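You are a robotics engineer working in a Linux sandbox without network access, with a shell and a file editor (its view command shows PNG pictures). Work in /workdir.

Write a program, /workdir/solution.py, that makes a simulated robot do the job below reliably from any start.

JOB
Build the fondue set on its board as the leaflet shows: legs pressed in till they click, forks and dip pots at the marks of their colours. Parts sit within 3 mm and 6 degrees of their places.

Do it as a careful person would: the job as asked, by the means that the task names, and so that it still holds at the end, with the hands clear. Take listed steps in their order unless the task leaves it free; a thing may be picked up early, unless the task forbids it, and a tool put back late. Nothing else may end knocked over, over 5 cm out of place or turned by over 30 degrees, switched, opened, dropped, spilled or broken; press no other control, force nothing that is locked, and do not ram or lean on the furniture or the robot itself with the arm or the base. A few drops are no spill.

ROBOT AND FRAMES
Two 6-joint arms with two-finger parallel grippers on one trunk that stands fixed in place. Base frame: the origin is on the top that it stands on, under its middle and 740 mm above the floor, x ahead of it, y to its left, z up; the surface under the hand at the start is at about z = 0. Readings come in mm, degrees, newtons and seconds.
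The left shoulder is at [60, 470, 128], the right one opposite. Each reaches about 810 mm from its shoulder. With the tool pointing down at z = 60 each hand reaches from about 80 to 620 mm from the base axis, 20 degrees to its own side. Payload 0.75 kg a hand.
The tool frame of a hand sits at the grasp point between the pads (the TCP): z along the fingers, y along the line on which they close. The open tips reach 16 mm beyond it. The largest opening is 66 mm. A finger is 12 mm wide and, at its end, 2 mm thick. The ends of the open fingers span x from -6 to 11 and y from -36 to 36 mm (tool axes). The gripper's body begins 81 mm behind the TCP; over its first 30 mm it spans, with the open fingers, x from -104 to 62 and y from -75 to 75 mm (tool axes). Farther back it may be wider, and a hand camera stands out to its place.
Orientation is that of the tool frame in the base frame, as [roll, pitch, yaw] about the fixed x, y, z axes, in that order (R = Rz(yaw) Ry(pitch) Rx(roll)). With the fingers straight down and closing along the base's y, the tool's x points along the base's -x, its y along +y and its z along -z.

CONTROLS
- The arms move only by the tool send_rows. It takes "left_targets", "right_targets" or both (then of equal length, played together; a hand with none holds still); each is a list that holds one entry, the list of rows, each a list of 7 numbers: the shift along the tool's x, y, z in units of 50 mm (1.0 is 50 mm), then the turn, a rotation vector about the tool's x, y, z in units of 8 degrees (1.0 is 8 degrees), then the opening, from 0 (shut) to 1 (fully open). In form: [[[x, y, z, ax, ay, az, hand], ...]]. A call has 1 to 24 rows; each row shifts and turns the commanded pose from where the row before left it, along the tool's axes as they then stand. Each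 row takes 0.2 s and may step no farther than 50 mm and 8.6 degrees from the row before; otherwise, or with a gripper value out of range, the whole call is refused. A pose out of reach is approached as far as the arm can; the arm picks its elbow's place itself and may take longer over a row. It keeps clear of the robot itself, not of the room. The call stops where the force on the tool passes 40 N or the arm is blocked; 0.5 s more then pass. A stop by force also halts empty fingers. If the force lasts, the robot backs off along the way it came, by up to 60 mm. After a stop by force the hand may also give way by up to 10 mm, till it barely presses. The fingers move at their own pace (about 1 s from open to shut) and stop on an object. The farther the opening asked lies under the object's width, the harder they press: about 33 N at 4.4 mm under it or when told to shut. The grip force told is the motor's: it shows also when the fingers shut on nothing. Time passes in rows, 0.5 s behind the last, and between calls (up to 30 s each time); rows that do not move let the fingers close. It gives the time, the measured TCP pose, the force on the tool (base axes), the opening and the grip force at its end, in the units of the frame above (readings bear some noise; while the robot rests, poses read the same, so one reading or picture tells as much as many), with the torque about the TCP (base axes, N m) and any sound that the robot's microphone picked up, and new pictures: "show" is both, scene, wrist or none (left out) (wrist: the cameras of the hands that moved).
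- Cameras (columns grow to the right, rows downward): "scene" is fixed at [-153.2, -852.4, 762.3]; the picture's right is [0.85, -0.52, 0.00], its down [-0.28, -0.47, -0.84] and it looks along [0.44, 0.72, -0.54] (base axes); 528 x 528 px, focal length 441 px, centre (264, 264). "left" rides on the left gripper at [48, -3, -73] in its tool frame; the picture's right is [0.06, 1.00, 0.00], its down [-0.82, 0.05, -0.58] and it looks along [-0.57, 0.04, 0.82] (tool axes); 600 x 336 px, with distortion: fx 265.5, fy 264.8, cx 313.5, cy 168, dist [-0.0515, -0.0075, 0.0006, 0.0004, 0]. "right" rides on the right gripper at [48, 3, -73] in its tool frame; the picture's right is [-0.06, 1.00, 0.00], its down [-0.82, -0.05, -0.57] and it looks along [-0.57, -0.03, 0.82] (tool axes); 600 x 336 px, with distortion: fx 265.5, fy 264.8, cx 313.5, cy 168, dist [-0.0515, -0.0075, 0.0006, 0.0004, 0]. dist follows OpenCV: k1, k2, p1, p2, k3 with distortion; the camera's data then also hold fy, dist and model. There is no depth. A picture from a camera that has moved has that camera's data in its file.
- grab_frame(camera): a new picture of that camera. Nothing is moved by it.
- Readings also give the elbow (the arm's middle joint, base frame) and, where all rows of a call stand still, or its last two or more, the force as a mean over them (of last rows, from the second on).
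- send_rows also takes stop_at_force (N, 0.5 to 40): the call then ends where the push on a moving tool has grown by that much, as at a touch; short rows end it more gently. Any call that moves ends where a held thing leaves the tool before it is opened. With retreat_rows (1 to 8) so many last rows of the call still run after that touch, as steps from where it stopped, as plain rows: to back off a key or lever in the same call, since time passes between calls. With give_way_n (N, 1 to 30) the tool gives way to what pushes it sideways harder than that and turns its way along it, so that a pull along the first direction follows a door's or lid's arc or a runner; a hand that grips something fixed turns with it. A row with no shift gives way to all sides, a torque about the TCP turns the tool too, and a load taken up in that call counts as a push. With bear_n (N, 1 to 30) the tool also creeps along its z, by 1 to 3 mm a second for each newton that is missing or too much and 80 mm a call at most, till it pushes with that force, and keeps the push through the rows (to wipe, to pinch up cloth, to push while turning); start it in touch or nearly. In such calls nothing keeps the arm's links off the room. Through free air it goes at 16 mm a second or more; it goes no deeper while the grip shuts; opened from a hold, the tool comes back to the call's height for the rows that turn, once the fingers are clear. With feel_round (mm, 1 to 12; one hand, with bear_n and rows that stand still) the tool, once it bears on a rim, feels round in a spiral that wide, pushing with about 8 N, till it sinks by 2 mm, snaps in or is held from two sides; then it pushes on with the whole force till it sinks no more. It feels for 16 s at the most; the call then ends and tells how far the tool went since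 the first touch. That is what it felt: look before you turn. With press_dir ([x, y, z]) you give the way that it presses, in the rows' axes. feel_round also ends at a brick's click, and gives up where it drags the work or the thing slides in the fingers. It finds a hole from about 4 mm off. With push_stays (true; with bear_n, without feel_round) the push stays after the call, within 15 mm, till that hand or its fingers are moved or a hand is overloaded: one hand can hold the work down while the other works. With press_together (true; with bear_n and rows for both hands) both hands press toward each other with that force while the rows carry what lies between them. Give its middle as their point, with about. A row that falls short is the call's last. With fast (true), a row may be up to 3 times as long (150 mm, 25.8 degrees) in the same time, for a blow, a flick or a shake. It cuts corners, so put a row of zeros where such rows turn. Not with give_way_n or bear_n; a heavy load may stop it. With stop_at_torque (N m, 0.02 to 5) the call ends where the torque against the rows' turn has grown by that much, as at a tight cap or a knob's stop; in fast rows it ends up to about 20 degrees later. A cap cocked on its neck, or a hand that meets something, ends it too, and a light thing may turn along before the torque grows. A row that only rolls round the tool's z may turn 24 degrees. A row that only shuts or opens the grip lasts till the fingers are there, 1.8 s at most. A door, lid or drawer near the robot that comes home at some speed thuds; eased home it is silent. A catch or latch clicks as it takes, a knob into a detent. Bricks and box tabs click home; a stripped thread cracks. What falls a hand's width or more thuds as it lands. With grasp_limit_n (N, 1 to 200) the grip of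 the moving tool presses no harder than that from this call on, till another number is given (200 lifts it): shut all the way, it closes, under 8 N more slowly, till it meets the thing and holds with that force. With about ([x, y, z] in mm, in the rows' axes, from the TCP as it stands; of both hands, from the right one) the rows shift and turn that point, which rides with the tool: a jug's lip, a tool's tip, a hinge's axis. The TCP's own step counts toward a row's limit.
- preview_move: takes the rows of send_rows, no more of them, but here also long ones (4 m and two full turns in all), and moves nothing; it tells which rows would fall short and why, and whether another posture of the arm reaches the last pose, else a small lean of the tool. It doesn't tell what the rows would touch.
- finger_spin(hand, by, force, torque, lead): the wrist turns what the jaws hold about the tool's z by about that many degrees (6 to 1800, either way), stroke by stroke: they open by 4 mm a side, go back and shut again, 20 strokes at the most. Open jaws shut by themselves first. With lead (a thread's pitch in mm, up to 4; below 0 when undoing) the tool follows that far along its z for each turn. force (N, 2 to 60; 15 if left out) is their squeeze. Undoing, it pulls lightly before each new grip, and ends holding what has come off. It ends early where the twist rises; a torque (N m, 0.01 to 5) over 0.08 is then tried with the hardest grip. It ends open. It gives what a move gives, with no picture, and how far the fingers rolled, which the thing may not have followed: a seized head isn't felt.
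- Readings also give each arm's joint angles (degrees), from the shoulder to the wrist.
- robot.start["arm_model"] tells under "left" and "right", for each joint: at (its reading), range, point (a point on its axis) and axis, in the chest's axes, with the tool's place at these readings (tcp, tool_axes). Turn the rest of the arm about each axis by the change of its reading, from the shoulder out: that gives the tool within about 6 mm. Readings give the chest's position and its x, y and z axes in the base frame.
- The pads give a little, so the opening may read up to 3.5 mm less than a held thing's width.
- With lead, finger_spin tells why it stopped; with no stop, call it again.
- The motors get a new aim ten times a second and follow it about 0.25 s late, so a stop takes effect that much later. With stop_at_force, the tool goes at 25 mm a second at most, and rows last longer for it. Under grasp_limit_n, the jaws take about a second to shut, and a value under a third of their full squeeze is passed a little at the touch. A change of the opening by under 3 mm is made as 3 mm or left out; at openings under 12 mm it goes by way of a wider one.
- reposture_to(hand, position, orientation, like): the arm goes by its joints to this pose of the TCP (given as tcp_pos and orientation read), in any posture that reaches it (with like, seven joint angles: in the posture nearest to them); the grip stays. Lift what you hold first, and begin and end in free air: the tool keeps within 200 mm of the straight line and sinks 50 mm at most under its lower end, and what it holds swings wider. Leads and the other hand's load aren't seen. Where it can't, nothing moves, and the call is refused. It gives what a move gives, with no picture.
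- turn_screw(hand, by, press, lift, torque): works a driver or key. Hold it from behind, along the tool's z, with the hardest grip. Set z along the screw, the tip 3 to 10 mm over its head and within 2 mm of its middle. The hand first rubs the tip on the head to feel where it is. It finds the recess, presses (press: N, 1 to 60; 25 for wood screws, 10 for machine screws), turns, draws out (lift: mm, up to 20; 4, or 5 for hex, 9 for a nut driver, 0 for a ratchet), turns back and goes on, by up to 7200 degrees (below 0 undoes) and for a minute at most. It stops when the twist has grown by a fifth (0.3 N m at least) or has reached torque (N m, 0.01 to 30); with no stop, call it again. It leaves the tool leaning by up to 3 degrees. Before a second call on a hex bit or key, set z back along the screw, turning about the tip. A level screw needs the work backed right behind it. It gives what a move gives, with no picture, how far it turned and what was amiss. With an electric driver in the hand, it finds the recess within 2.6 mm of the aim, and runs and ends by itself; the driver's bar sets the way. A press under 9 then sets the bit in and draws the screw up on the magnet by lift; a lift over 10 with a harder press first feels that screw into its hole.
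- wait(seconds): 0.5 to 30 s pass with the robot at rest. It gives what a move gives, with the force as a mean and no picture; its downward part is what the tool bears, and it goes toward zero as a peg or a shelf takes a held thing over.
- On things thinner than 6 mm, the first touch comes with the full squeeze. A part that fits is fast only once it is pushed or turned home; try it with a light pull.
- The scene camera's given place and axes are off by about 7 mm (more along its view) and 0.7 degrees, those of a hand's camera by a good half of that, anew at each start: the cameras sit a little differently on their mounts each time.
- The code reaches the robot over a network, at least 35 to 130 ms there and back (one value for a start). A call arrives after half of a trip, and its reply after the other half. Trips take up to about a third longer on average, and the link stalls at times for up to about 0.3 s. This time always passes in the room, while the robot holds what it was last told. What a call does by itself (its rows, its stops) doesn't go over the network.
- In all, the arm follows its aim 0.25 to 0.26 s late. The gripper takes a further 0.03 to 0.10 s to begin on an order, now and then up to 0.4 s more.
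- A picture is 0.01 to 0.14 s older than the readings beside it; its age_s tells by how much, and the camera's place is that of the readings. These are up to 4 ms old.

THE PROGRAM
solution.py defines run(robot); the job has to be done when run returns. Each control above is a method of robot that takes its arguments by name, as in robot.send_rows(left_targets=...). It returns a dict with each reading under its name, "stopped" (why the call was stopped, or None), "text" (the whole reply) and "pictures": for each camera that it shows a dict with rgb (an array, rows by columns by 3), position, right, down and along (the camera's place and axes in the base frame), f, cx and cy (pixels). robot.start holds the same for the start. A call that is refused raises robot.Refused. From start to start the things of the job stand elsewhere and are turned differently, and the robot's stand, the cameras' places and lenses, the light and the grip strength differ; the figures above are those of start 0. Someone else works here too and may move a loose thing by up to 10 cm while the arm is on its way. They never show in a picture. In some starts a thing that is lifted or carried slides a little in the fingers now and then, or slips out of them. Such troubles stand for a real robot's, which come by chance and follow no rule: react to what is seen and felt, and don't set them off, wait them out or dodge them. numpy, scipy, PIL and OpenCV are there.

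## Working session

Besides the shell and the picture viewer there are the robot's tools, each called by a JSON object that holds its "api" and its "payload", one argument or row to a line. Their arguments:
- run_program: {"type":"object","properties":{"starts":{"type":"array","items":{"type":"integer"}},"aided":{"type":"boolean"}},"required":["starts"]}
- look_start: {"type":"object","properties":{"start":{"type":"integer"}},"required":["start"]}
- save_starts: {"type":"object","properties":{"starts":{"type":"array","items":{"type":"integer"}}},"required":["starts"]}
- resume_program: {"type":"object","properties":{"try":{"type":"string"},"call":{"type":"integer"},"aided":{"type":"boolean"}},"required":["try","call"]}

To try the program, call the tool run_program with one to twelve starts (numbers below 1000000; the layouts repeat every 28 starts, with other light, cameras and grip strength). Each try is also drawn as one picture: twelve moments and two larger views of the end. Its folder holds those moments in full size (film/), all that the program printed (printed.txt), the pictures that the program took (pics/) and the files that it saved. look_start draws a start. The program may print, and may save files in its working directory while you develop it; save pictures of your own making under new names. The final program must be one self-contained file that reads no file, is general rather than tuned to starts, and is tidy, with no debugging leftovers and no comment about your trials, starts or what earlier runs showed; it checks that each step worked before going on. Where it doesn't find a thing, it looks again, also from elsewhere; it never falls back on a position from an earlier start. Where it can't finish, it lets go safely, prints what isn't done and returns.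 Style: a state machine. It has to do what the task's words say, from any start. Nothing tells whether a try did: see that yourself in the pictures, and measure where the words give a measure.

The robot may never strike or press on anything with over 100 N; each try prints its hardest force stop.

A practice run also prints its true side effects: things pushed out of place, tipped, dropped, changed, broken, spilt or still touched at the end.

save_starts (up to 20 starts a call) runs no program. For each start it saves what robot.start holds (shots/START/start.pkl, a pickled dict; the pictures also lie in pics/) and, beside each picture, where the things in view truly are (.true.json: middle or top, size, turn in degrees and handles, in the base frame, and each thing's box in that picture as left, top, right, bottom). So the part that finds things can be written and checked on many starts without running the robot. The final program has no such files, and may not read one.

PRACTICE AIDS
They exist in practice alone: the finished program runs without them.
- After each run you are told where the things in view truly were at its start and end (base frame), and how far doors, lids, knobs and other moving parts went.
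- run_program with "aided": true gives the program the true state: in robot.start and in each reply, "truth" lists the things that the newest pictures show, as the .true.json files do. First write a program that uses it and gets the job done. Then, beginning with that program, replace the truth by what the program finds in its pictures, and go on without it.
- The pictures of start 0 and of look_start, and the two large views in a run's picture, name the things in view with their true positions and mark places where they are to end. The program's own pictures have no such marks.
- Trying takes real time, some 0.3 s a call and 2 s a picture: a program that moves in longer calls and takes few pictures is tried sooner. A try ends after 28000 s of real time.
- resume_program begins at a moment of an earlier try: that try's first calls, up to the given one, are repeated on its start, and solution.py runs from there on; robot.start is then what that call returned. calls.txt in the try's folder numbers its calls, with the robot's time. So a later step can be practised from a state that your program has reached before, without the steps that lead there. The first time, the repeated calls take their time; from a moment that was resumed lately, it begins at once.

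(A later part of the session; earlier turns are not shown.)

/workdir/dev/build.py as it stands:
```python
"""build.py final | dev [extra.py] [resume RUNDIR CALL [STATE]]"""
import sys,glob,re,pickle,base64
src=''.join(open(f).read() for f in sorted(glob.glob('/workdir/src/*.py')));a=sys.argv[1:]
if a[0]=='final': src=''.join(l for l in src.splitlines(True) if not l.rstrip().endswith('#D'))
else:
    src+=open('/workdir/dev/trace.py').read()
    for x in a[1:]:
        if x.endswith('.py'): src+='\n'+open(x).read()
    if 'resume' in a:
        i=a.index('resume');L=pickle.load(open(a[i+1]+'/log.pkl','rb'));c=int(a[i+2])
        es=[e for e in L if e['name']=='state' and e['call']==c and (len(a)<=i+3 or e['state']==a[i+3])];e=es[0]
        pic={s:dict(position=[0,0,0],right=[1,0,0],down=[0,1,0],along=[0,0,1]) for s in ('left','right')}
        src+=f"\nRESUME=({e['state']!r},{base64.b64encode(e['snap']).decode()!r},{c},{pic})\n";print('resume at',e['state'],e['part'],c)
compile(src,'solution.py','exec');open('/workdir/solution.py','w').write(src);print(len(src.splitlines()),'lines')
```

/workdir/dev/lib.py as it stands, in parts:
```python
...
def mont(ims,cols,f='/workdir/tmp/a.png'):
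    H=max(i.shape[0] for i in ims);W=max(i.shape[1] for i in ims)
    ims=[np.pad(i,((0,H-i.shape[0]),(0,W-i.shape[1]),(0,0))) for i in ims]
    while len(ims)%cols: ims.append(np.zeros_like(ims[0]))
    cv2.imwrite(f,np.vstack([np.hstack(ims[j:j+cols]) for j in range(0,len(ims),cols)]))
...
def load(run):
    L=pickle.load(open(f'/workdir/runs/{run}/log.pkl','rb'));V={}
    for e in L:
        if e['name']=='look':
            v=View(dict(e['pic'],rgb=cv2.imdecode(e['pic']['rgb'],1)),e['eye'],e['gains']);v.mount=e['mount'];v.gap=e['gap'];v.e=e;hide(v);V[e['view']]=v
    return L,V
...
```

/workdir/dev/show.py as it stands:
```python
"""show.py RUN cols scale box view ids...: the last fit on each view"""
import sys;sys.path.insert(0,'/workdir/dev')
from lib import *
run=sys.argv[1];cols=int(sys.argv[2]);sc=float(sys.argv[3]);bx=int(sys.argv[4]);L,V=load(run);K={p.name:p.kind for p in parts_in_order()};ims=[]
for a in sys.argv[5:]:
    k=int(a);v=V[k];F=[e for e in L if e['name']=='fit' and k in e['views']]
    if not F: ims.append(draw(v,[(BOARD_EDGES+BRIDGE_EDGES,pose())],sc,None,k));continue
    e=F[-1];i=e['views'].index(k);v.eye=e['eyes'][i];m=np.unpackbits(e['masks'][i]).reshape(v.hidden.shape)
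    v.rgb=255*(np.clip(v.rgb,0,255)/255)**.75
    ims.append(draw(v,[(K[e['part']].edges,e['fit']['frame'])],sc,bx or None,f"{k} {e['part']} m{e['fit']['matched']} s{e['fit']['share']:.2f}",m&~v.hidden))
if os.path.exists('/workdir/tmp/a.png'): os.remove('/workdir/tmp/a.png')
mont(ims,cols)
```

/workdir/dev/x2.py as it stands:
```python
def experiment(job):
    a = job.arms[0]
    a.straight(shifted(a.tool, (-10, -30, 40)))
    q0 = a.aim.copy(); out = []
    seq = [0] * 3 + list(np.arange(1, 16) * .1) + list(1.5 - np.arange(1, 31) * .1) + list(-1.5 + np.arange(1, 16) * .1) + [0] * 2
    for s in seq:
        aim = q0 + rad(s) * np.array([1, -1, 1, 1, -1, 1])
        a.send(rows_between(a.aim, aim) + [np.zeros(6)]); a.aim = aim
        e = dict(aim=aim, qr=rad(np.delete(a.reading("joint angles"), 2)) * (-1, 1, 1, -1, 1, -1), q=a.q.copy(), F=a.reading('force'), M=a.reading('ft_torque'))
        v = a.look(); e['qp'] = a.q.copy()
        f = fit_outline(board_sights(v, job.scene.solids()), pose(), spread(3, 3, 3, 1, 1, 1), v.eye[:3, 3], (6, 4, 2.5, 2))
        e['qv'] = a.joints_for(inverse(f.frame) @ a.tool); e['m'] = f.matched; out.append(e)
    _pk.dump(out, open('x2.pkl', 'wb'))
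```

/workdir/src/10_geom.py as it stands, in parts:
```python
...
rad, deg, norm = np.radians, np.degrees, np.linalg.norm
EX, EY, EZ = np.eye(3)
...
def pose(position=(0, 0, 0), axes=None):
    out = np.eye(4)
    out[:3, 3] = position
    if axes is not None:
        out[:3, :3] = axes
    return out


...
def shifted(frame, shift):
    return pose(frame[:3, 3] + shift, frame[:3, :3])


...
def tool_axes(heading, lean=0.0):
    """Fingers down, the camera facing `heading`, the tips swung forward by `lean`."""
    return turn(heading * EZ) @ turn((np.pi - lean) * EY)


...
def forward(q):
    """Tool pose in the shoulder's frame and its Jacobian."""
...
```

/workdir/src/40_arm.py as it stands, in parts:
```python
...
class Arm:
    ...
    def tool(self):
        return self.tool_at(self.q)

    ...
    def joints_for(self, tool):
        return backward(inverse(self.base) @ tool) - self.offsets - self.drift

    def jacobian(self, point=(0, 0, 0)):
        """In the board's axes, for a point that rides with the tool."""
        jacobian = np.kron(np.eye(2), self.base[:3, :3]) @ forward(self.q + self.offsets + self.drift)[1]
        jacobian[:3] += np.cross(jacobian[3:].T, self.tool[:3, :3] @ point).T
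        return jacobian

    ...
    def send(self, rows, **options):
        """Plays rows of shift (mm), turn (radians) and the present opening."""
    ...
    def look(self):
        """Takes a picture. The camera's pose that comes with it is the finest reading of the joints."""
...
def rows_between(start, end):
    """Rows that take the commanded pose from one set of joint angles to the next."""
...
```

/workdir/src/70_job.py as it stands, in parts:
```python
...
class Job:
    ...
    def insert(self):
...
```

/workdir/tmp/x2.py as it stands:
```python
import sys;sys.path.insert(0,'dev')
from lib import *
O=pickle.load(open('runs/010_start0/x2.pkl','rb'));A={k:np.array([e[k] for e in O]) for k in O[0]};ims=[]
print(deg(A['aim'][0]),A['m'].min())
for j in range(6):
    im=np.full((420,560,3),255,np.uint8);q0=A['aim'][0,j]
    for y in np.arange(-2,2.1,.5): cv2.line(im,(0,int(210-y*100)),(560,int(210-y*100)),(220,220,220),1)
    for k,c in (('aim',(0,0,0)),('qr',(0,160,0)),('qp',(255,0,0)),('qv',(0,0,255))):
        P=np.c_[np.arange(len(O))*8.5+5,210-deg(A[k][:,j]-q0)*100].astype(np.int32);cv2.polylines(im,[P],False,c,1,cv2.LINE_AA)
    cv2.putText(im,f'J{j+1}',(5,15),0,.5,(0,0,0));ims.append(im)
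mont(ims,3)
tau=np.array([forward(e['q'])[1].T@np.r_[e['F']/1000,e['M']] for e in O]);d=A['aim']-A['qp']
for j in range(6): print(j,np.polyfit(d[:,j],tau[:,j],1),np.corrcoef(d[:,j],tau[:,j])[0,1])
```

View /workdir/tmp/a.png

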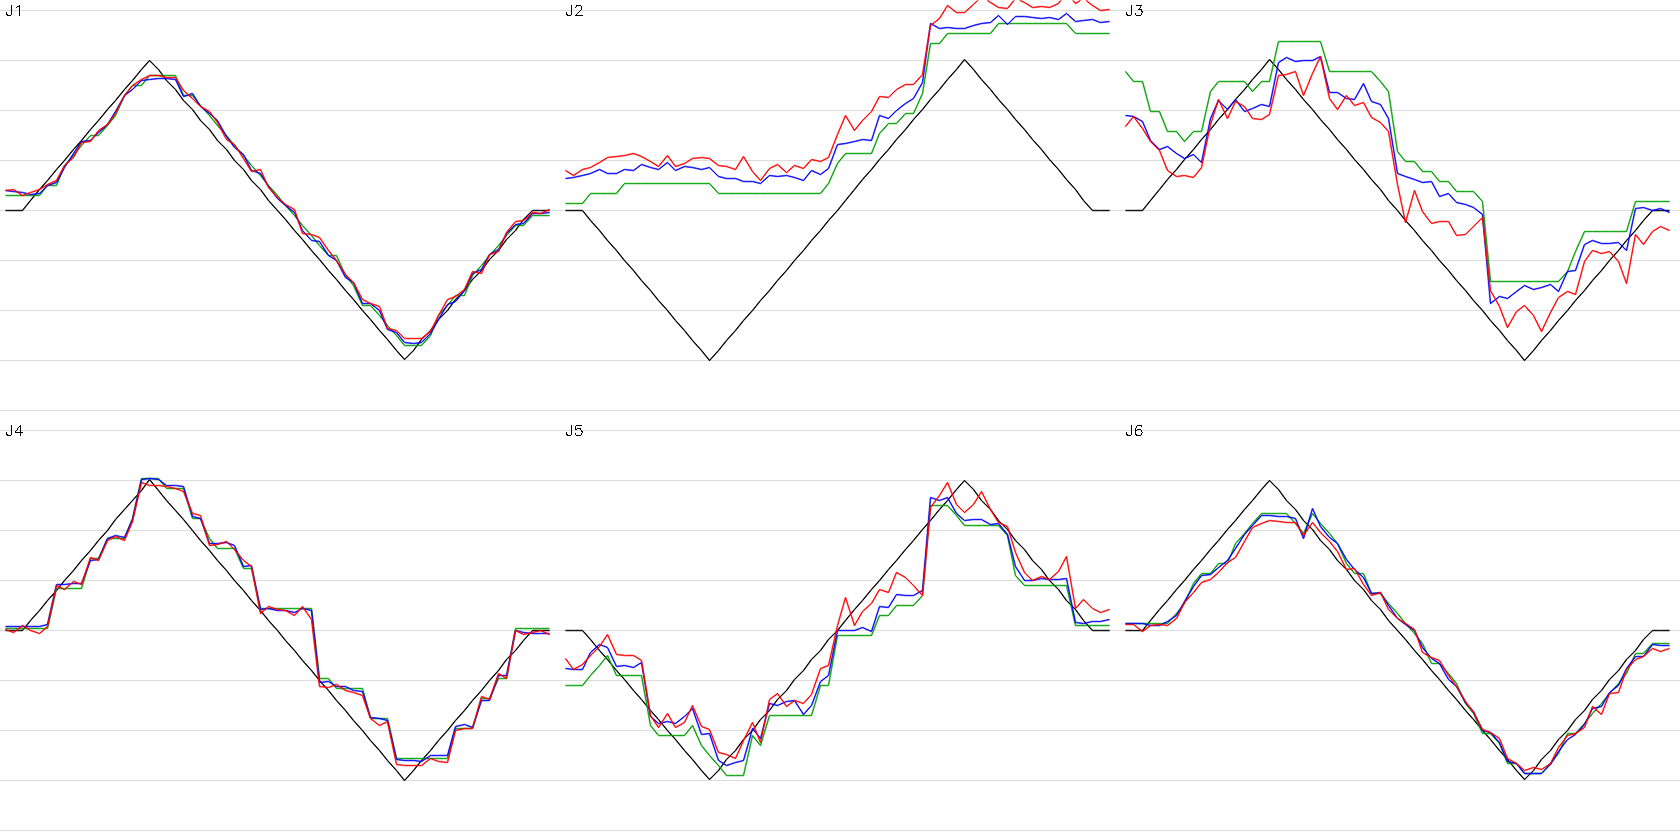

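```bash
cd /workdir; export OMP_NUM_THREADS=1 OPENBLAS_NUM_THREADS=1; cat >> tmp/x2.py <<'E'
for i in range(0,len(O),1):
    if i<14 or 36<i<52: print(i,deg(A['aim'][i]-A['aim'][0]),deg(A['qr'][i]-A['aim'][i]),tau[i],A['F'][i])
E
python3 tmp/x2.py | tail -30; sed -n 130,140p runs/010_start0/calls.txt
```

```text
5 [-4.36  0.  ] -0.47197558275817264
0 [0. 0. 0. 0. 0. 0.] [ 0.15  0.07  1.39  0.01 -0.56  0.06] [-0.04  1.47  4.49 -0.06  3.44  0.04] [-8.9 15.5 -4.2]
1 [0. 0. 0. 0. 0. 0.] [ 0.15  0.07  1.29  0.01 -0.56  0.06] [-0.25  1.44  4.09 -0.12  3.05  0.01] [-8.4 13.7 -4.1]
2 [0. 0. 0. 0. 0. 0.] [ 0.15  0.07  1.29  0.01 -0.56  0.06] [0.31 0.91 3.37 0.03 2.67 0.03] [-6.4 12.5 -2.9]
3 [ 0.1 -0.1  0.1  0.1 -0.1  0.1] [ 0.05  0.27  0.89 -0.09 -0.36 -0.04] [-0.12  1.82  5.1  -0.12  3.77  0.02] [-10.2  17.4  -5.3]
4 [ 0.2 -0.2  0.2  0.2 -0.2  0.2] [-0.05  0.37  0.79 -0.19 -0.16 -0.14] [ 0.3   1.87  4.37  0.07  3.03 -0.  ] [-7.7 14.6 -5.2]
5 [ 0.3 -0.3  0.3  0.3 -0.3  0.3] [-0.05  0.47  0.49 -0.29  0.04 -0.24] [-0.09  2.32  5.29 -0.13  3.67 -0.05] [-10.1  17.   -6.3]
6 [ 0.4 -0.4  0.4  0.4 -0.4  0.4] [-0.15  0.57  0.39  0.01 -0.06 -0.24] [-0.85 -1.74 -2.07 -0.34 -0.89  0.  ] [ 1.4 -5.7  4.2]
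7 [ 0.5 -0.5  0.5  0.5 -0.5  0.5] [-0.05  0.77  0.19 -0.09  0.04 -0.24] [-0.4   0.78  2.4  -0.16  1.79 -0.03] [-5.7  8.1 -2.5]
8 [ 0.6 -0.6  0.6  0.6 -0.6  0.6] [-0.05  0.87  0.19 -0.19  0.14 -0.14] [-0.36 -0.65 -0.6  -0.19 -0.11 -0.01] [ 0.1 -1.6  1.7]
9 [ 0.7 -0.7  0.7  0.7 -0.7  0.7] [-0.05  0.97  0.09 -0.29  0.24 -0.14] [ 0.06 -1.33 -1.29 -0.08 -0.34 -0.03] [ 1.6 -2.6  3.3]
10 [ 0.8 -0.8  0.8  0.8 -0.8  0.8] [-0.05  1.07  0.39 -0.09 -0.16 -0.24] [-0.58 -1.76 -3.01 -0.26 -1.78  0.  ] [ 4.2 -9.3  4.5]
11 [ 0.9 -0.9  0.9  0.9 -0.9  0.9] [-0.15  1.17  0.39 -0.19 -0.16 -0.24] [ 0.09 -1.44 -2.42 -0.04 -1.43 -0.02] [ 4.2 -6.8  3.6]
12 [ 1. -1.  1.  1. -1.  1.] [-0.15  1.27  0.29 -0.09 -0.06 -0.34] [ 0.08  0.01  0.45 -0.05  0.35 -0.01] [-1.1  2.1 -0.4]
13 [ 1.1 -1.1  1.1  1.1 -1.1  1.1] [-0.15  1.37  0.19 -0.19  0.04 -0.24] [ 0.02  0.62  0.74 -0.07  0.28 -0.03] [-1.1  1.8 -1.6]
37 [-0.5  0.5 -0.5 -0.5  0.5 -0.5] [ 0.15  0.27  0.79  0.01 -0.36  0.16] [0.08 2.03 5.03 0.03 3.61 0.03] [-9.3 17.1 -5.6]
38 [-0.6  0.6 -0.6 -0.6  0.6 -0.6] [ 0.15  0.27  0.89  0.11 -0.46  0.16] [0.1  0.53 2.74 0.07 2.33 0.01] [-5.7 10.7 -1.9]
39 [-0.7  0.7 -0.7 -0.7  0.7 -0.7] [ 0.25  0.17  0.89  0.11 -0.46  0.16] [0.57 1.9  4.66 0.36 3.33 0.02] [-7.7 16.3 -5.2]
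40 [-0.8  0.8 -0.8 -0.8  0.8 -0.8] [ 0.15  0.17  0.99  0.21 -0.56  0.06] [-0.15  1.3   3.71  0.03  2.88  0.05] [-7.2 12.7 -3.4]
41 [-0.9  0.9 -0.9 -0.9  0.9 -0.9] [ 0.15  0.07  1.09  0.31 -0.66  0.06] [0.1  0.83 3.26 0.09 2.63 0.03] [-6.5 12.4 -2.7]
42 [-1.  1. -1. -1.  1. -1.] [ 0.05  0.17  1.09  0.41 -0.66 -0.04] [ 0.33  2.03  5.03  0.22  3.65 -0.  ] [-8.7 17.4 -5.4]
43 [-1.1  1.1 -1.1 -1.1  1.1 -1.1] [0.15 0.57 0.39 0.21 0.14 0.06] [-0.23  2.35  5.3   0.01  3.72  0.01] [-10.   17.6  -6.2]
44 [-1.2  1.2 -1.2 -1.2  1.2 -1.2] [0.15 0.47 0.49 0.31 0.04 0.06] [ 0.38 -0.31  1.42  0.24  1.59 -0.  ] [-3.1  7.3  0.2]
45 [-1.3  1.3 -1.3 -1.3  1.3 -1.3] [ 0.15  0.47  0.59  0.41 -0.06 -0.04] [0.17 1.17 3.44 0.16 2.7  0.02] [-6.2 12.4 -3.1]
46 [-1.4  1.4 -1.4 -1.4  1.4 -1.4] [ 0.15  0.37  0.69  0.11 -0.26  0.06] [-0.16 -1.15 -0.59 -0.03  0.22 -0.01] [-0.2 -0.3  2.7]
47 [-1.5  1.5 -1.5 -1.5  1.5 -1.5] [ 0.15  0.27  0.79  0.21 -0.46  0.06] [ 0.31 -0.77  0.29  0.23  0.85  0.04] [-0.9  3.2  1.7]
48 [-1.4  1.4 -1.4 -1.4  1.4 -1.4] [ 0.05  0.37  0.69  0.11 -0.36 -0.04] [0.12 0.4  1.7  0.14 1.44 0.01] [-3.2  6.6 -1.2]
49 [-1.3  1.3 -1.3 -1.3  1.3 -1.3] [-0.05  0.47  0.59  0.01 -0.26 -0.14] [-0.6  -1.23 -0.91 -0.2  -0.12 -0.03] [-0.5 -1.7  2.7]
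50 [-1.2  1.2 -1.2 -1.2  1.2 -1.2] [-0.05  0.57  0.49 -0.09 -0.16 -0.14] [-0.15 -1.19 -0.89 -0.12 -0.04 -0.05] [ 0.4 -1.6  2.9]
51 [-1.1  1.1 -1.1 -1.1  1.1 -1.1] [ 0.05  0.77  0.39 -0.19 -0.06 -0.14] [-0.23 -0.01  0.55 -0.14  0.55 -0.01] [-1.7  2.2 -0.1]
130 228.5 s send_rows
131 228.6 s grab_frame
132 231.1 s send_rows
133 232.1 s send_rows
134 232.2 s grab_frame
135 233.3 s send_rows
136 233.4 s grab_frame
137 234.5 s send_rows
138 234.6 s grab_frame
139 235.7 s send_rows
140 235.8 s grab_frame
```

```bash
cd /workdir; export OMP_NUM_THREADS=1 OPENBLAS_NUM_THREADS=1; python3 - <<'E'
import sys;sys.path.insert(0,'dev')
from lib import *
L,V=load('009_start0')
for e in L:
    if e['name']=='send' and 168<=e['call']<=186: print(e['call'],e['tool'][:3,3],'aim-q',deg(e['aim']-e['q']),'F',e['force'],e['torque'],'gap',e['gap'],e['gf'],e['text'])
print(deg(e['q']) if 'q' in e else '')
S=[e for e in L if e['name']=='send' and e['call']<168 and e['rows']<24]
X=np.array([e['aim']-e['q'] for e in S])
for nm,W in (('full',lambda e:forward(e['q'])[1].T@np.r_[e['force']/1000,e['torque']]),):
    T=np.array([W(e) for e in S])
    for j in range(6): print(nm,j,np.polyfit(X[:,j],T[:,j],1),round(np.corrcoef(X[:,j],T[:,j])[0,1],2),np.percentile(T[:,j],[5,50,95]),deg(np.percentile(X[:,j],[5,50,95])))
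E
python3 dev/show.py 009_start0 3 1 0 51 52 53 54 55 56 58 59 60
```

```text
168 [64.12  0.78 91.47] aim-q [-0.08 -2.42  0.03  0.43 -0.44 -0.26] F [ 1.3 -4.4 -3.2] [0.16 0.   0.09] gap 11.9 32.6 []
170 [71.32 -1.02 89.48] aim-q [-0.16  0.33 -0.06 -0.37 -0.46 -0.51] F [-6.3 11.6  7.4] [ 0.17  0.02 -0.01] gap 11.5 32.6 []
172 [72.02  0.1  89.17] aim-q [-0.49  0.91  1.8  -0.67 -0.14 -0.82] F [ 8.  -9.5 21.1] [0.05 0.07 0.17] gap 11.9 33.5 []
174 [63.33  2.58 79.75] aim-q [-0.16  1.44  1.14 -0.88  0.23 -0.33] F [ 3.1 -5.1 21.9] [0.11 0.1  0.14] gap 11.9 32.8 []
176 [45.95  4.69 60.6 ] aim-q [ 0.62  1.07  0.37  0.31  0.21 -0.01] F [-7.8  2.8 15.6] [-0.05  0.02 -0.07] gap 12.2 33.0 []
178 [43.67  5.95 54.45] aim-q [ 0.77  1.05  0.59 -0.62  0.26  0.04] F [-5.6 -1.2 16.8] [ 0.08 -0.01  0.04] gap 11.9 32.7 []
180 [43.28  7.21 52.75] aim-q [ 0.41  1.62  0.94 -0.97  0.63 -0.14] F [-1.4  0.  18.2] [-0.27 -0.1  -0.14] gap 11.9 32.9 []
182 [42.37  8.62 50.57] aim-q [ 0.28  2.09  1.28 -1.55  0.91  0.08] F [  6.7 -10.1  22.4] [ 0.03 -0.1  -0.08] gap 11.9 32.5 []
184 [41.17  4.86 52.14] aim-q [-0.03 -2.85 -0.51  0.11 -0.21  0.2 ] F [-0.2  1.  -6.6] [-0.09 -0.03 -0.07] gap 11.9 32.6 []
185 [41.99  4.28 54.19] aim-q [-0.08 -2.66 -0.5   0.   -0.01  0.1 ] F [ 2.7 -4.2 -6.7] [0.11 0.03 0.06] gap 31.8 0.1 []
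186 [ 14.95  11.61 102.85] aim-q [-0.22 -2.6   0.15  0.15  0.21  0.11] F [  6.  -12.6  -3. ] [-0.16 -0.07 -0.08] gap 31.8 0.1 []
[ 10.18 -23.59 100.16   2.78 105.63   1.8 ]
full 0 [-4.4  -0.19] -0.03 [-1.15 -0.13  0.46] [-0.29 -0.07  0.24]
full 1 [-40.6   -0.69] -0.52 [-2.18  0.33  2.62] [-2.88 -0.73 -0.02]
full 2 [-378.52   -1.2 ] -0.85 [-3.55 -1.36  4.6 ] [-0.76  0.04  0.27]
full 3 [14.91  0.04] 0.28 [-0.24  0.03  0.35] [-0.2   0.04  0.44]
full 4 [87.79 -0.09] 0.19 [-2.61 -0.27  2.87] [-0.49 -0.15  0.16]
full 5 [-2.3 -0. ] -0.21 [-0.06 -0.    0.06] [-0.29 -0.08  0.37]
```

View /workdir/tmp/a.png

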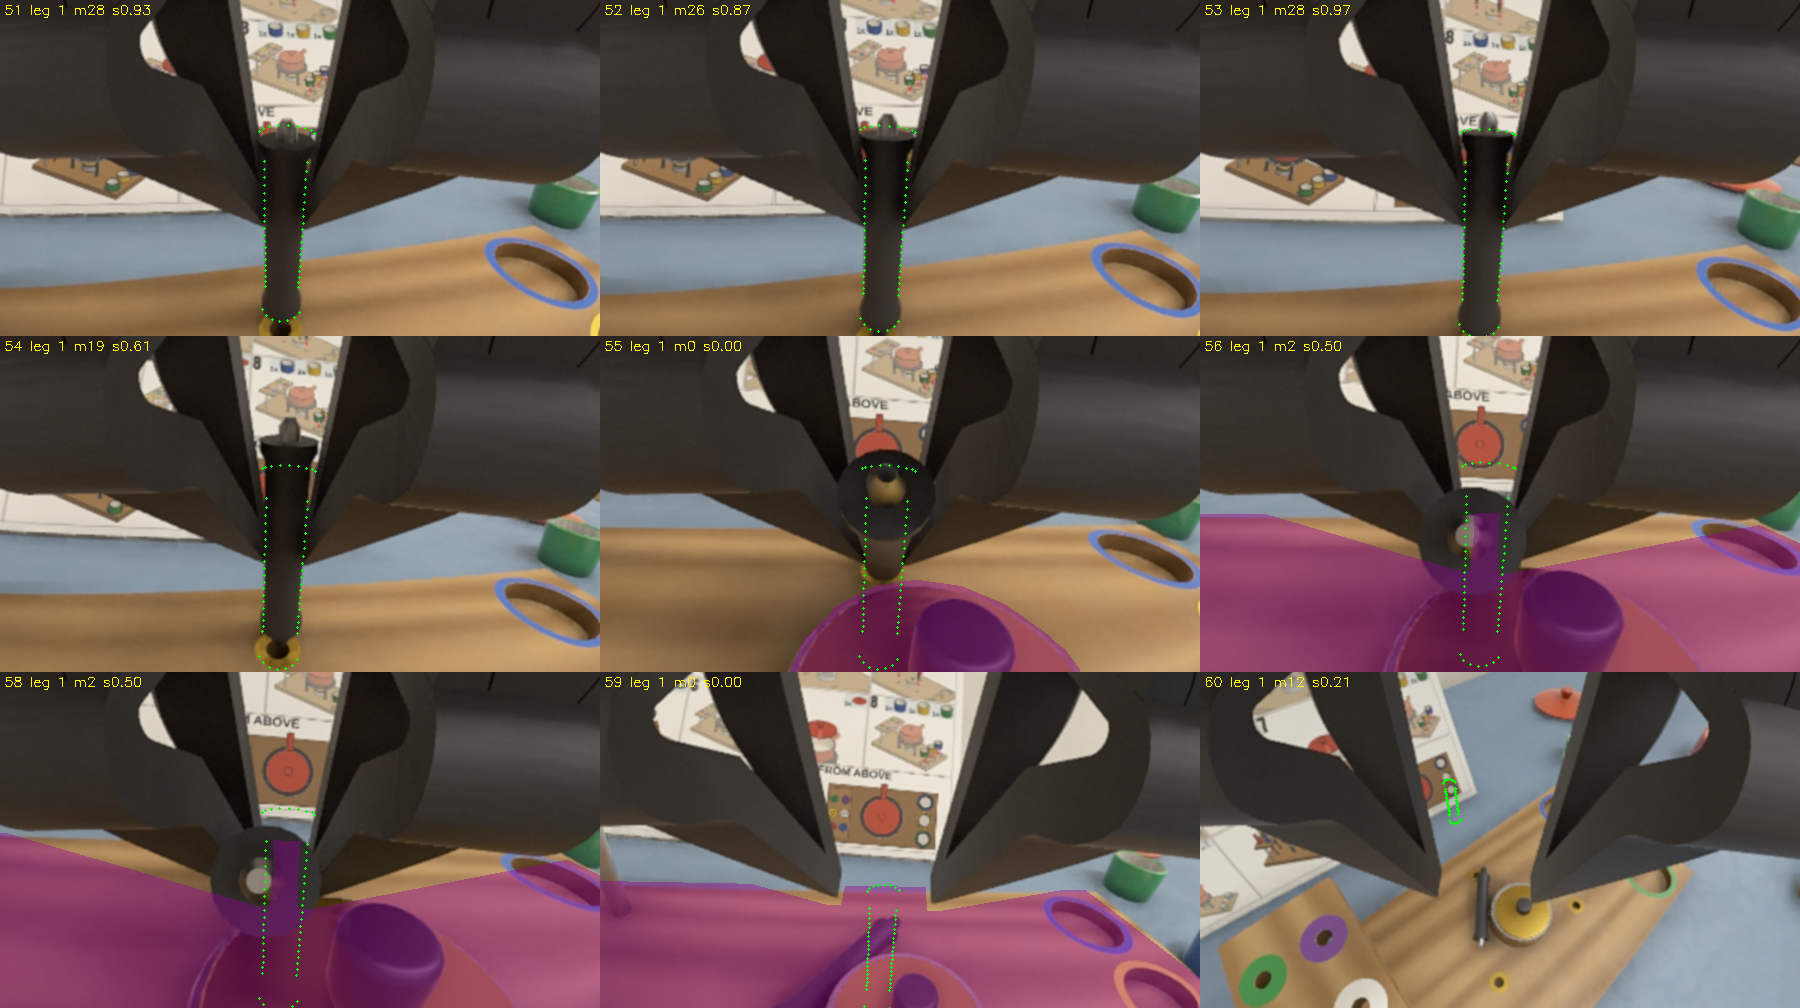

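```bash
cd /workdir; cat > dev/x3.py <<'E'
def experiment(job):
    a = job.arms[0]; out = []; rng = np.random.default_rng(0)
    def play(aims, still=1):
        rows = []
        for aim in aims: rows += rows_between(a.aim, aim); a.aim = aim
        a.send(rows + [np.zeros(6)] * still)
    for pi, T in enumerate([pose((0, -20, 120), a.tool[:3, :3]), pose((-30, 60, 150), tool_axes(rad(-45), rad(25)))]):
        play(np.linspace(a.aim, a.joints_for(shifted(T, 25 * EZ)), 16))
        for mode in ('8', '4', '2', 'ease', 'dither', 'spiral'):
            for rep in range(7):
                G = shifted(T, np.r_[rng.uniform(-1.5, 1.5, 2), 0]); qg = a.joints_for(G); qt = a.joints_for(shifted(G, 16 * EZ))
                lagup = rad([0, -2.3, -.7, 0, 0, 0]) * (qt < qg); lagdn = rad([0, 0, -.7, 0, 0, 0]) * (qt > qg)
                if mode != 'dither':
                    side = rad([.6, 0, 0, 1, 0, 1]) * (mode == 'spiral')
                    play(np.linspace(a.aim, qt + lagup - side, 4)[1:])
                if mode in '842': path = np.linspace(qt + lagdn, qg + lagdn, 16 // int(mode) + 1)
                if mode == 'ease': path = [qg + lagdn + s * (qt - qg) for s in (1, .7, .4, .2, .08, .02, 0)]
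                if mode == 'spiral': path = np.linspace(qt + lagdn - side, qg + lagdn, 4)
                if mode == 'dither': path = [qg + lagdn + (-1) ** (k // 2) * (1 - (k // 2) / 9) * rad([.7, 0, 1.3, 1.2, -1.2, 1.2]) for k in range(20)]
                play(path); q1 = a.q.copy(); a.send([np.zeros(6)] * 3); q2 = a.q.copy(); a.look()
                out.append(dict(pose=pi, mode=mode, qg=qg, q1=q1, q2=q2, qp=a.q.copy(), J=a.jacobian(), qt=qt))
    _pk.dump(out, open('x3.pkl', 'wb'))
E
python3 dev/build.py dev dev/x3.py resume runs/009_start0 131 CHOOSE
```

```text
resume at CHOOSE snuffer 131
1581 lines
```

{"api": "resume_program", "payload": {
  "try": "009_start0",
  "call": 131
}}

```text
start 0: the program ran to its end; ended at 655 s after 324 calls; force stops 0; side effects: none; picture: runs/011_start0/film.png
truly, at the start (base frame, mm): red fondue fork middle [304.0, 581.0, 106.0], turned -70.0 degrees; yellow fondue fork middle [338.0, 636.0, 106.0], turned -70.0 degrees; green fondue fork middle [351.0, 598.0, 106.0], turned -70.0 degrees; blue fondue fork middle [244.0, 602.0, 106.0], turned -70.0 degrees; white fondue fork middle [257.0, 564.0, 106.0], turned -70.0 degrees; purple fondue fork middle [291.0, 619.0, 106.0], turned -70.0 degrees; trivet ring middle [233.0, 382.0, 21.0], turned -90.0 degrees; spirit burner middle [73.0, 134.0, 18.0], turned 108.0 degrees; brass snuffer middle [454.0, 390.0, 12.0], turned -90.0 degrees; fondue pot middle [259.0, -430.0, 32.0], turned 173.0 degrees; fondue pot lid middle [588.0, -366.0, 20.0], turned 120.0 degrees; green dip pot middle [457.0, -236.0, 19.0], turned -179.0 degrees; yellow dip pot middle [67.0, -268.0, 19.0], turned 101.0 degrees; blue dip pot middle [340.0, -208.0, 19.0],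 turned -62.0 degrees; burner stand leg middle [263.0, 519.0, 53.0], turned -70.0 degrees; burner stand leg middle [319.0, 540.0, 53.0], turned -70.0 degrees
truly, at the end (base frame, mm): red fondue fork middle [304.0, 581.0, 106.0], turned -70.0 degrees; blue fondue fork middle [244.0, 602.0, 106.0], turned -70.0 degrees; white fondue fork middle [257.0, 564.0, 106.0], turned -70.0 degrees; purple fondue fork middle [291.0, 619.0, 106.0], turned -70.0 degrees; trivet ring middle [233.0, 382.0, 21.0], turned -90.0 degrees; spirit burner middle [321.0, 49.0, 29.0], turned 120.0 degrees; brass snuffer middle [320.0, 49.0, 52.0], turned -165.0 degrees; fondue pot middle [259.0, -430.0, 32.0], turned 173.0 degrees; fondue pot lid middle [588.0, -366.0, 20.0], turned 120.0 degrees; green dip pot middle [457.0, -236.0, 19.0], turned -179.0 degrees; yellow dip pot middle [67.0, -268.0, 19.0], turned 101.0 degrees; blue dip pot middle [340.0, -208.0, 19.0], turned -62.0 degrees; burner stand leg middle [263.0, 519.0, 53.0], turned -70.0 degrees; burner stand leg middle [319.0, 540.0, 53.0], turned -70.0 degrees; burner stand leg middle [376.0, 560.0, 53.0], turned -70.0 degrees; fondue board middle [320.0, 50.0, 66.0], turned -90.0 degrees
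```

```bash
cd /workdir; export OMP_NUM_THREADS=1 OPENBLAS_NUM_THREADS=1; cat > tmp/x3.py <<'E'
import sys;sys.path.insert(0,'dev')
from lib import *
O=pickle.load(open(f'runs/{sys.argv[1]}/x3.pkl','rb'))
for p in (0,1):
  for m in dict.fromkeys(e['mode'] for e in O):
    E=[e for e in O if e['pose']==p and e['mode']==m];D=np.array([e['qp']-e['qg'] for e in E]);X=np.array([e['J'][:3]@(e['qp']-e['qg']) for e in E]);C=np.array([e['J'][:3]@(e['q2']-e['q1']) for e in E])
    print(p,f'{m:7}',deg(D.mean(0)),'sd',deg(D.std(0)),'tcp sd',X.std(0),'creep',abs(C).mean(0))
  print(deg(E[0]['qg']-E[0]['qt']),deg(E[0]['qg']))
E
python3 tmp/x3.py 011_start0
```

```text
0 8       [ 0.04  0.48 -0.08  0.09  0.    0.12] sd [0.03 0.09 0.24 0.06 0.18 0.04] tcp sd [0.25 0.38 0.94] creep [0.1  0.08 0.58]
0 4       [-0.06  0.56 -0.26  0.19  0.13 -0.12] sd [0.09 0.14 0.32 0.06 0.3  0.19] tcp sd [0.52 0.59 0.77] creep [0.12 0.14 0.5 ]
0 2       [-0.12  0.39  0.1   0.36 -0.06 -0.21] sd [0.06 0.12 0.23 0.12 0.23 0.05] tcp sd [0.36 0.4  1.11] creep [0.13 0.17 0.59]
0 ease    [-0.18  0.33  0.14  0.54 -0.08 -0.1 ] sd [0.04 0.11 0.21 0.09 0.24 0.05] tcp sd [0.25 0.29 0.93] creep [0.12 0.13 0.51]
0 dither  [-0.2   0.77  0.5   0.54 -0.29 -0.15] sd [0.04 0.24 0.12 0.1  0.07 0.13] tcp sd [0.48 0.46 2.06] creep [0.04 0.03 0.1 ]
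0 spiral  [-0.34  0.19  0.21  0.46  0.04 -0.29] sd [0.05 0.15 0.28 0.12 0.22 0.11] tcp sd [0.27 0.48 0.26] creep [0.07 0.2  0.71]
[ 0.01  0.29  2.57 -0.01 -2.86  0.13] [-58.4   32.58  63.28   0.13  84.68  64.89]
1 8       [-0.34 -0.2   0.47  0.7  -0.09 -0.5 ] sd [0.06 0.1  0.15 0.21 0.09 0.21] tcp sd [0.48 0.64 0.63] creep [0.14 0.21 0.49]
1 4       [-0.34 -0.13  0.3   0.69  0.09 -0.5 ] sd [0.09 0.11 0.15 0.13 0.23 0.24] tcp sd [0.59 0.41 0.47] creep [0.09 0.17 0.5 ]
1 2       [-0.3  -0.21  0.32  0.62  0.2  -0.51] sd [0.08 0.06 0.06 0.14 0.14 0.22] tcp sd [0.51 0.23 0.33] creep [0.09 0.13 0.52]
1 ease    [-0.47 -0.34  0.37  0.46  0.3  -0.58] sd [0.05 0.1  0.13 0.1  0.11 0.17] tcp sd [0.48 0.42 0.42] creep [0.09 0.12 0.44]
1 dither  [-0.47  0.14  0.67  0.41  0.3  -0.58] sd [0.07 0.21 0.11 0.14 0.09 0.22] tcp sd [0.46 0.41 1.15] creep [0.02 0.07 0.12]
1 spiral  [-0.5  -0.32  0.25  0.18  0.45 -0.55] sd [0.1  0.12 0.15 0.16 0.15 0.11] tcp sd [0.39 0.42 0.3 ] creep [0.06 0.24 0.52]
[ 0.01  0.89  2.11  0.37 -2.97 -0.56] [-60.28   1.42 107.46  11.16  49.63 -16.68]
```

```bash
cd /workdir; export OMP_NUM_THREADS=1 OPENBLAS_NUM_THREADS=1
python3 - <<'E'
import sys;sys.path.insert(0,'dev')
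from lib import *
L,V=load('009_start0');ims=[]
for k in (44,45,46,48,52,54):
    v=V[k];im=np.clip(255*(v.rgb/255)**.6,0,255).astype(np.uint8)[::-1,::-1,::-1][100:336,245:325]
    ims.append(cv2.resize(im,None,fx=4,fy=4,interpolation=cv2.INTER_CUBIC))
os.remove('tmp/a.png');mont(ims,6)
E
```

```text
(no output)
```

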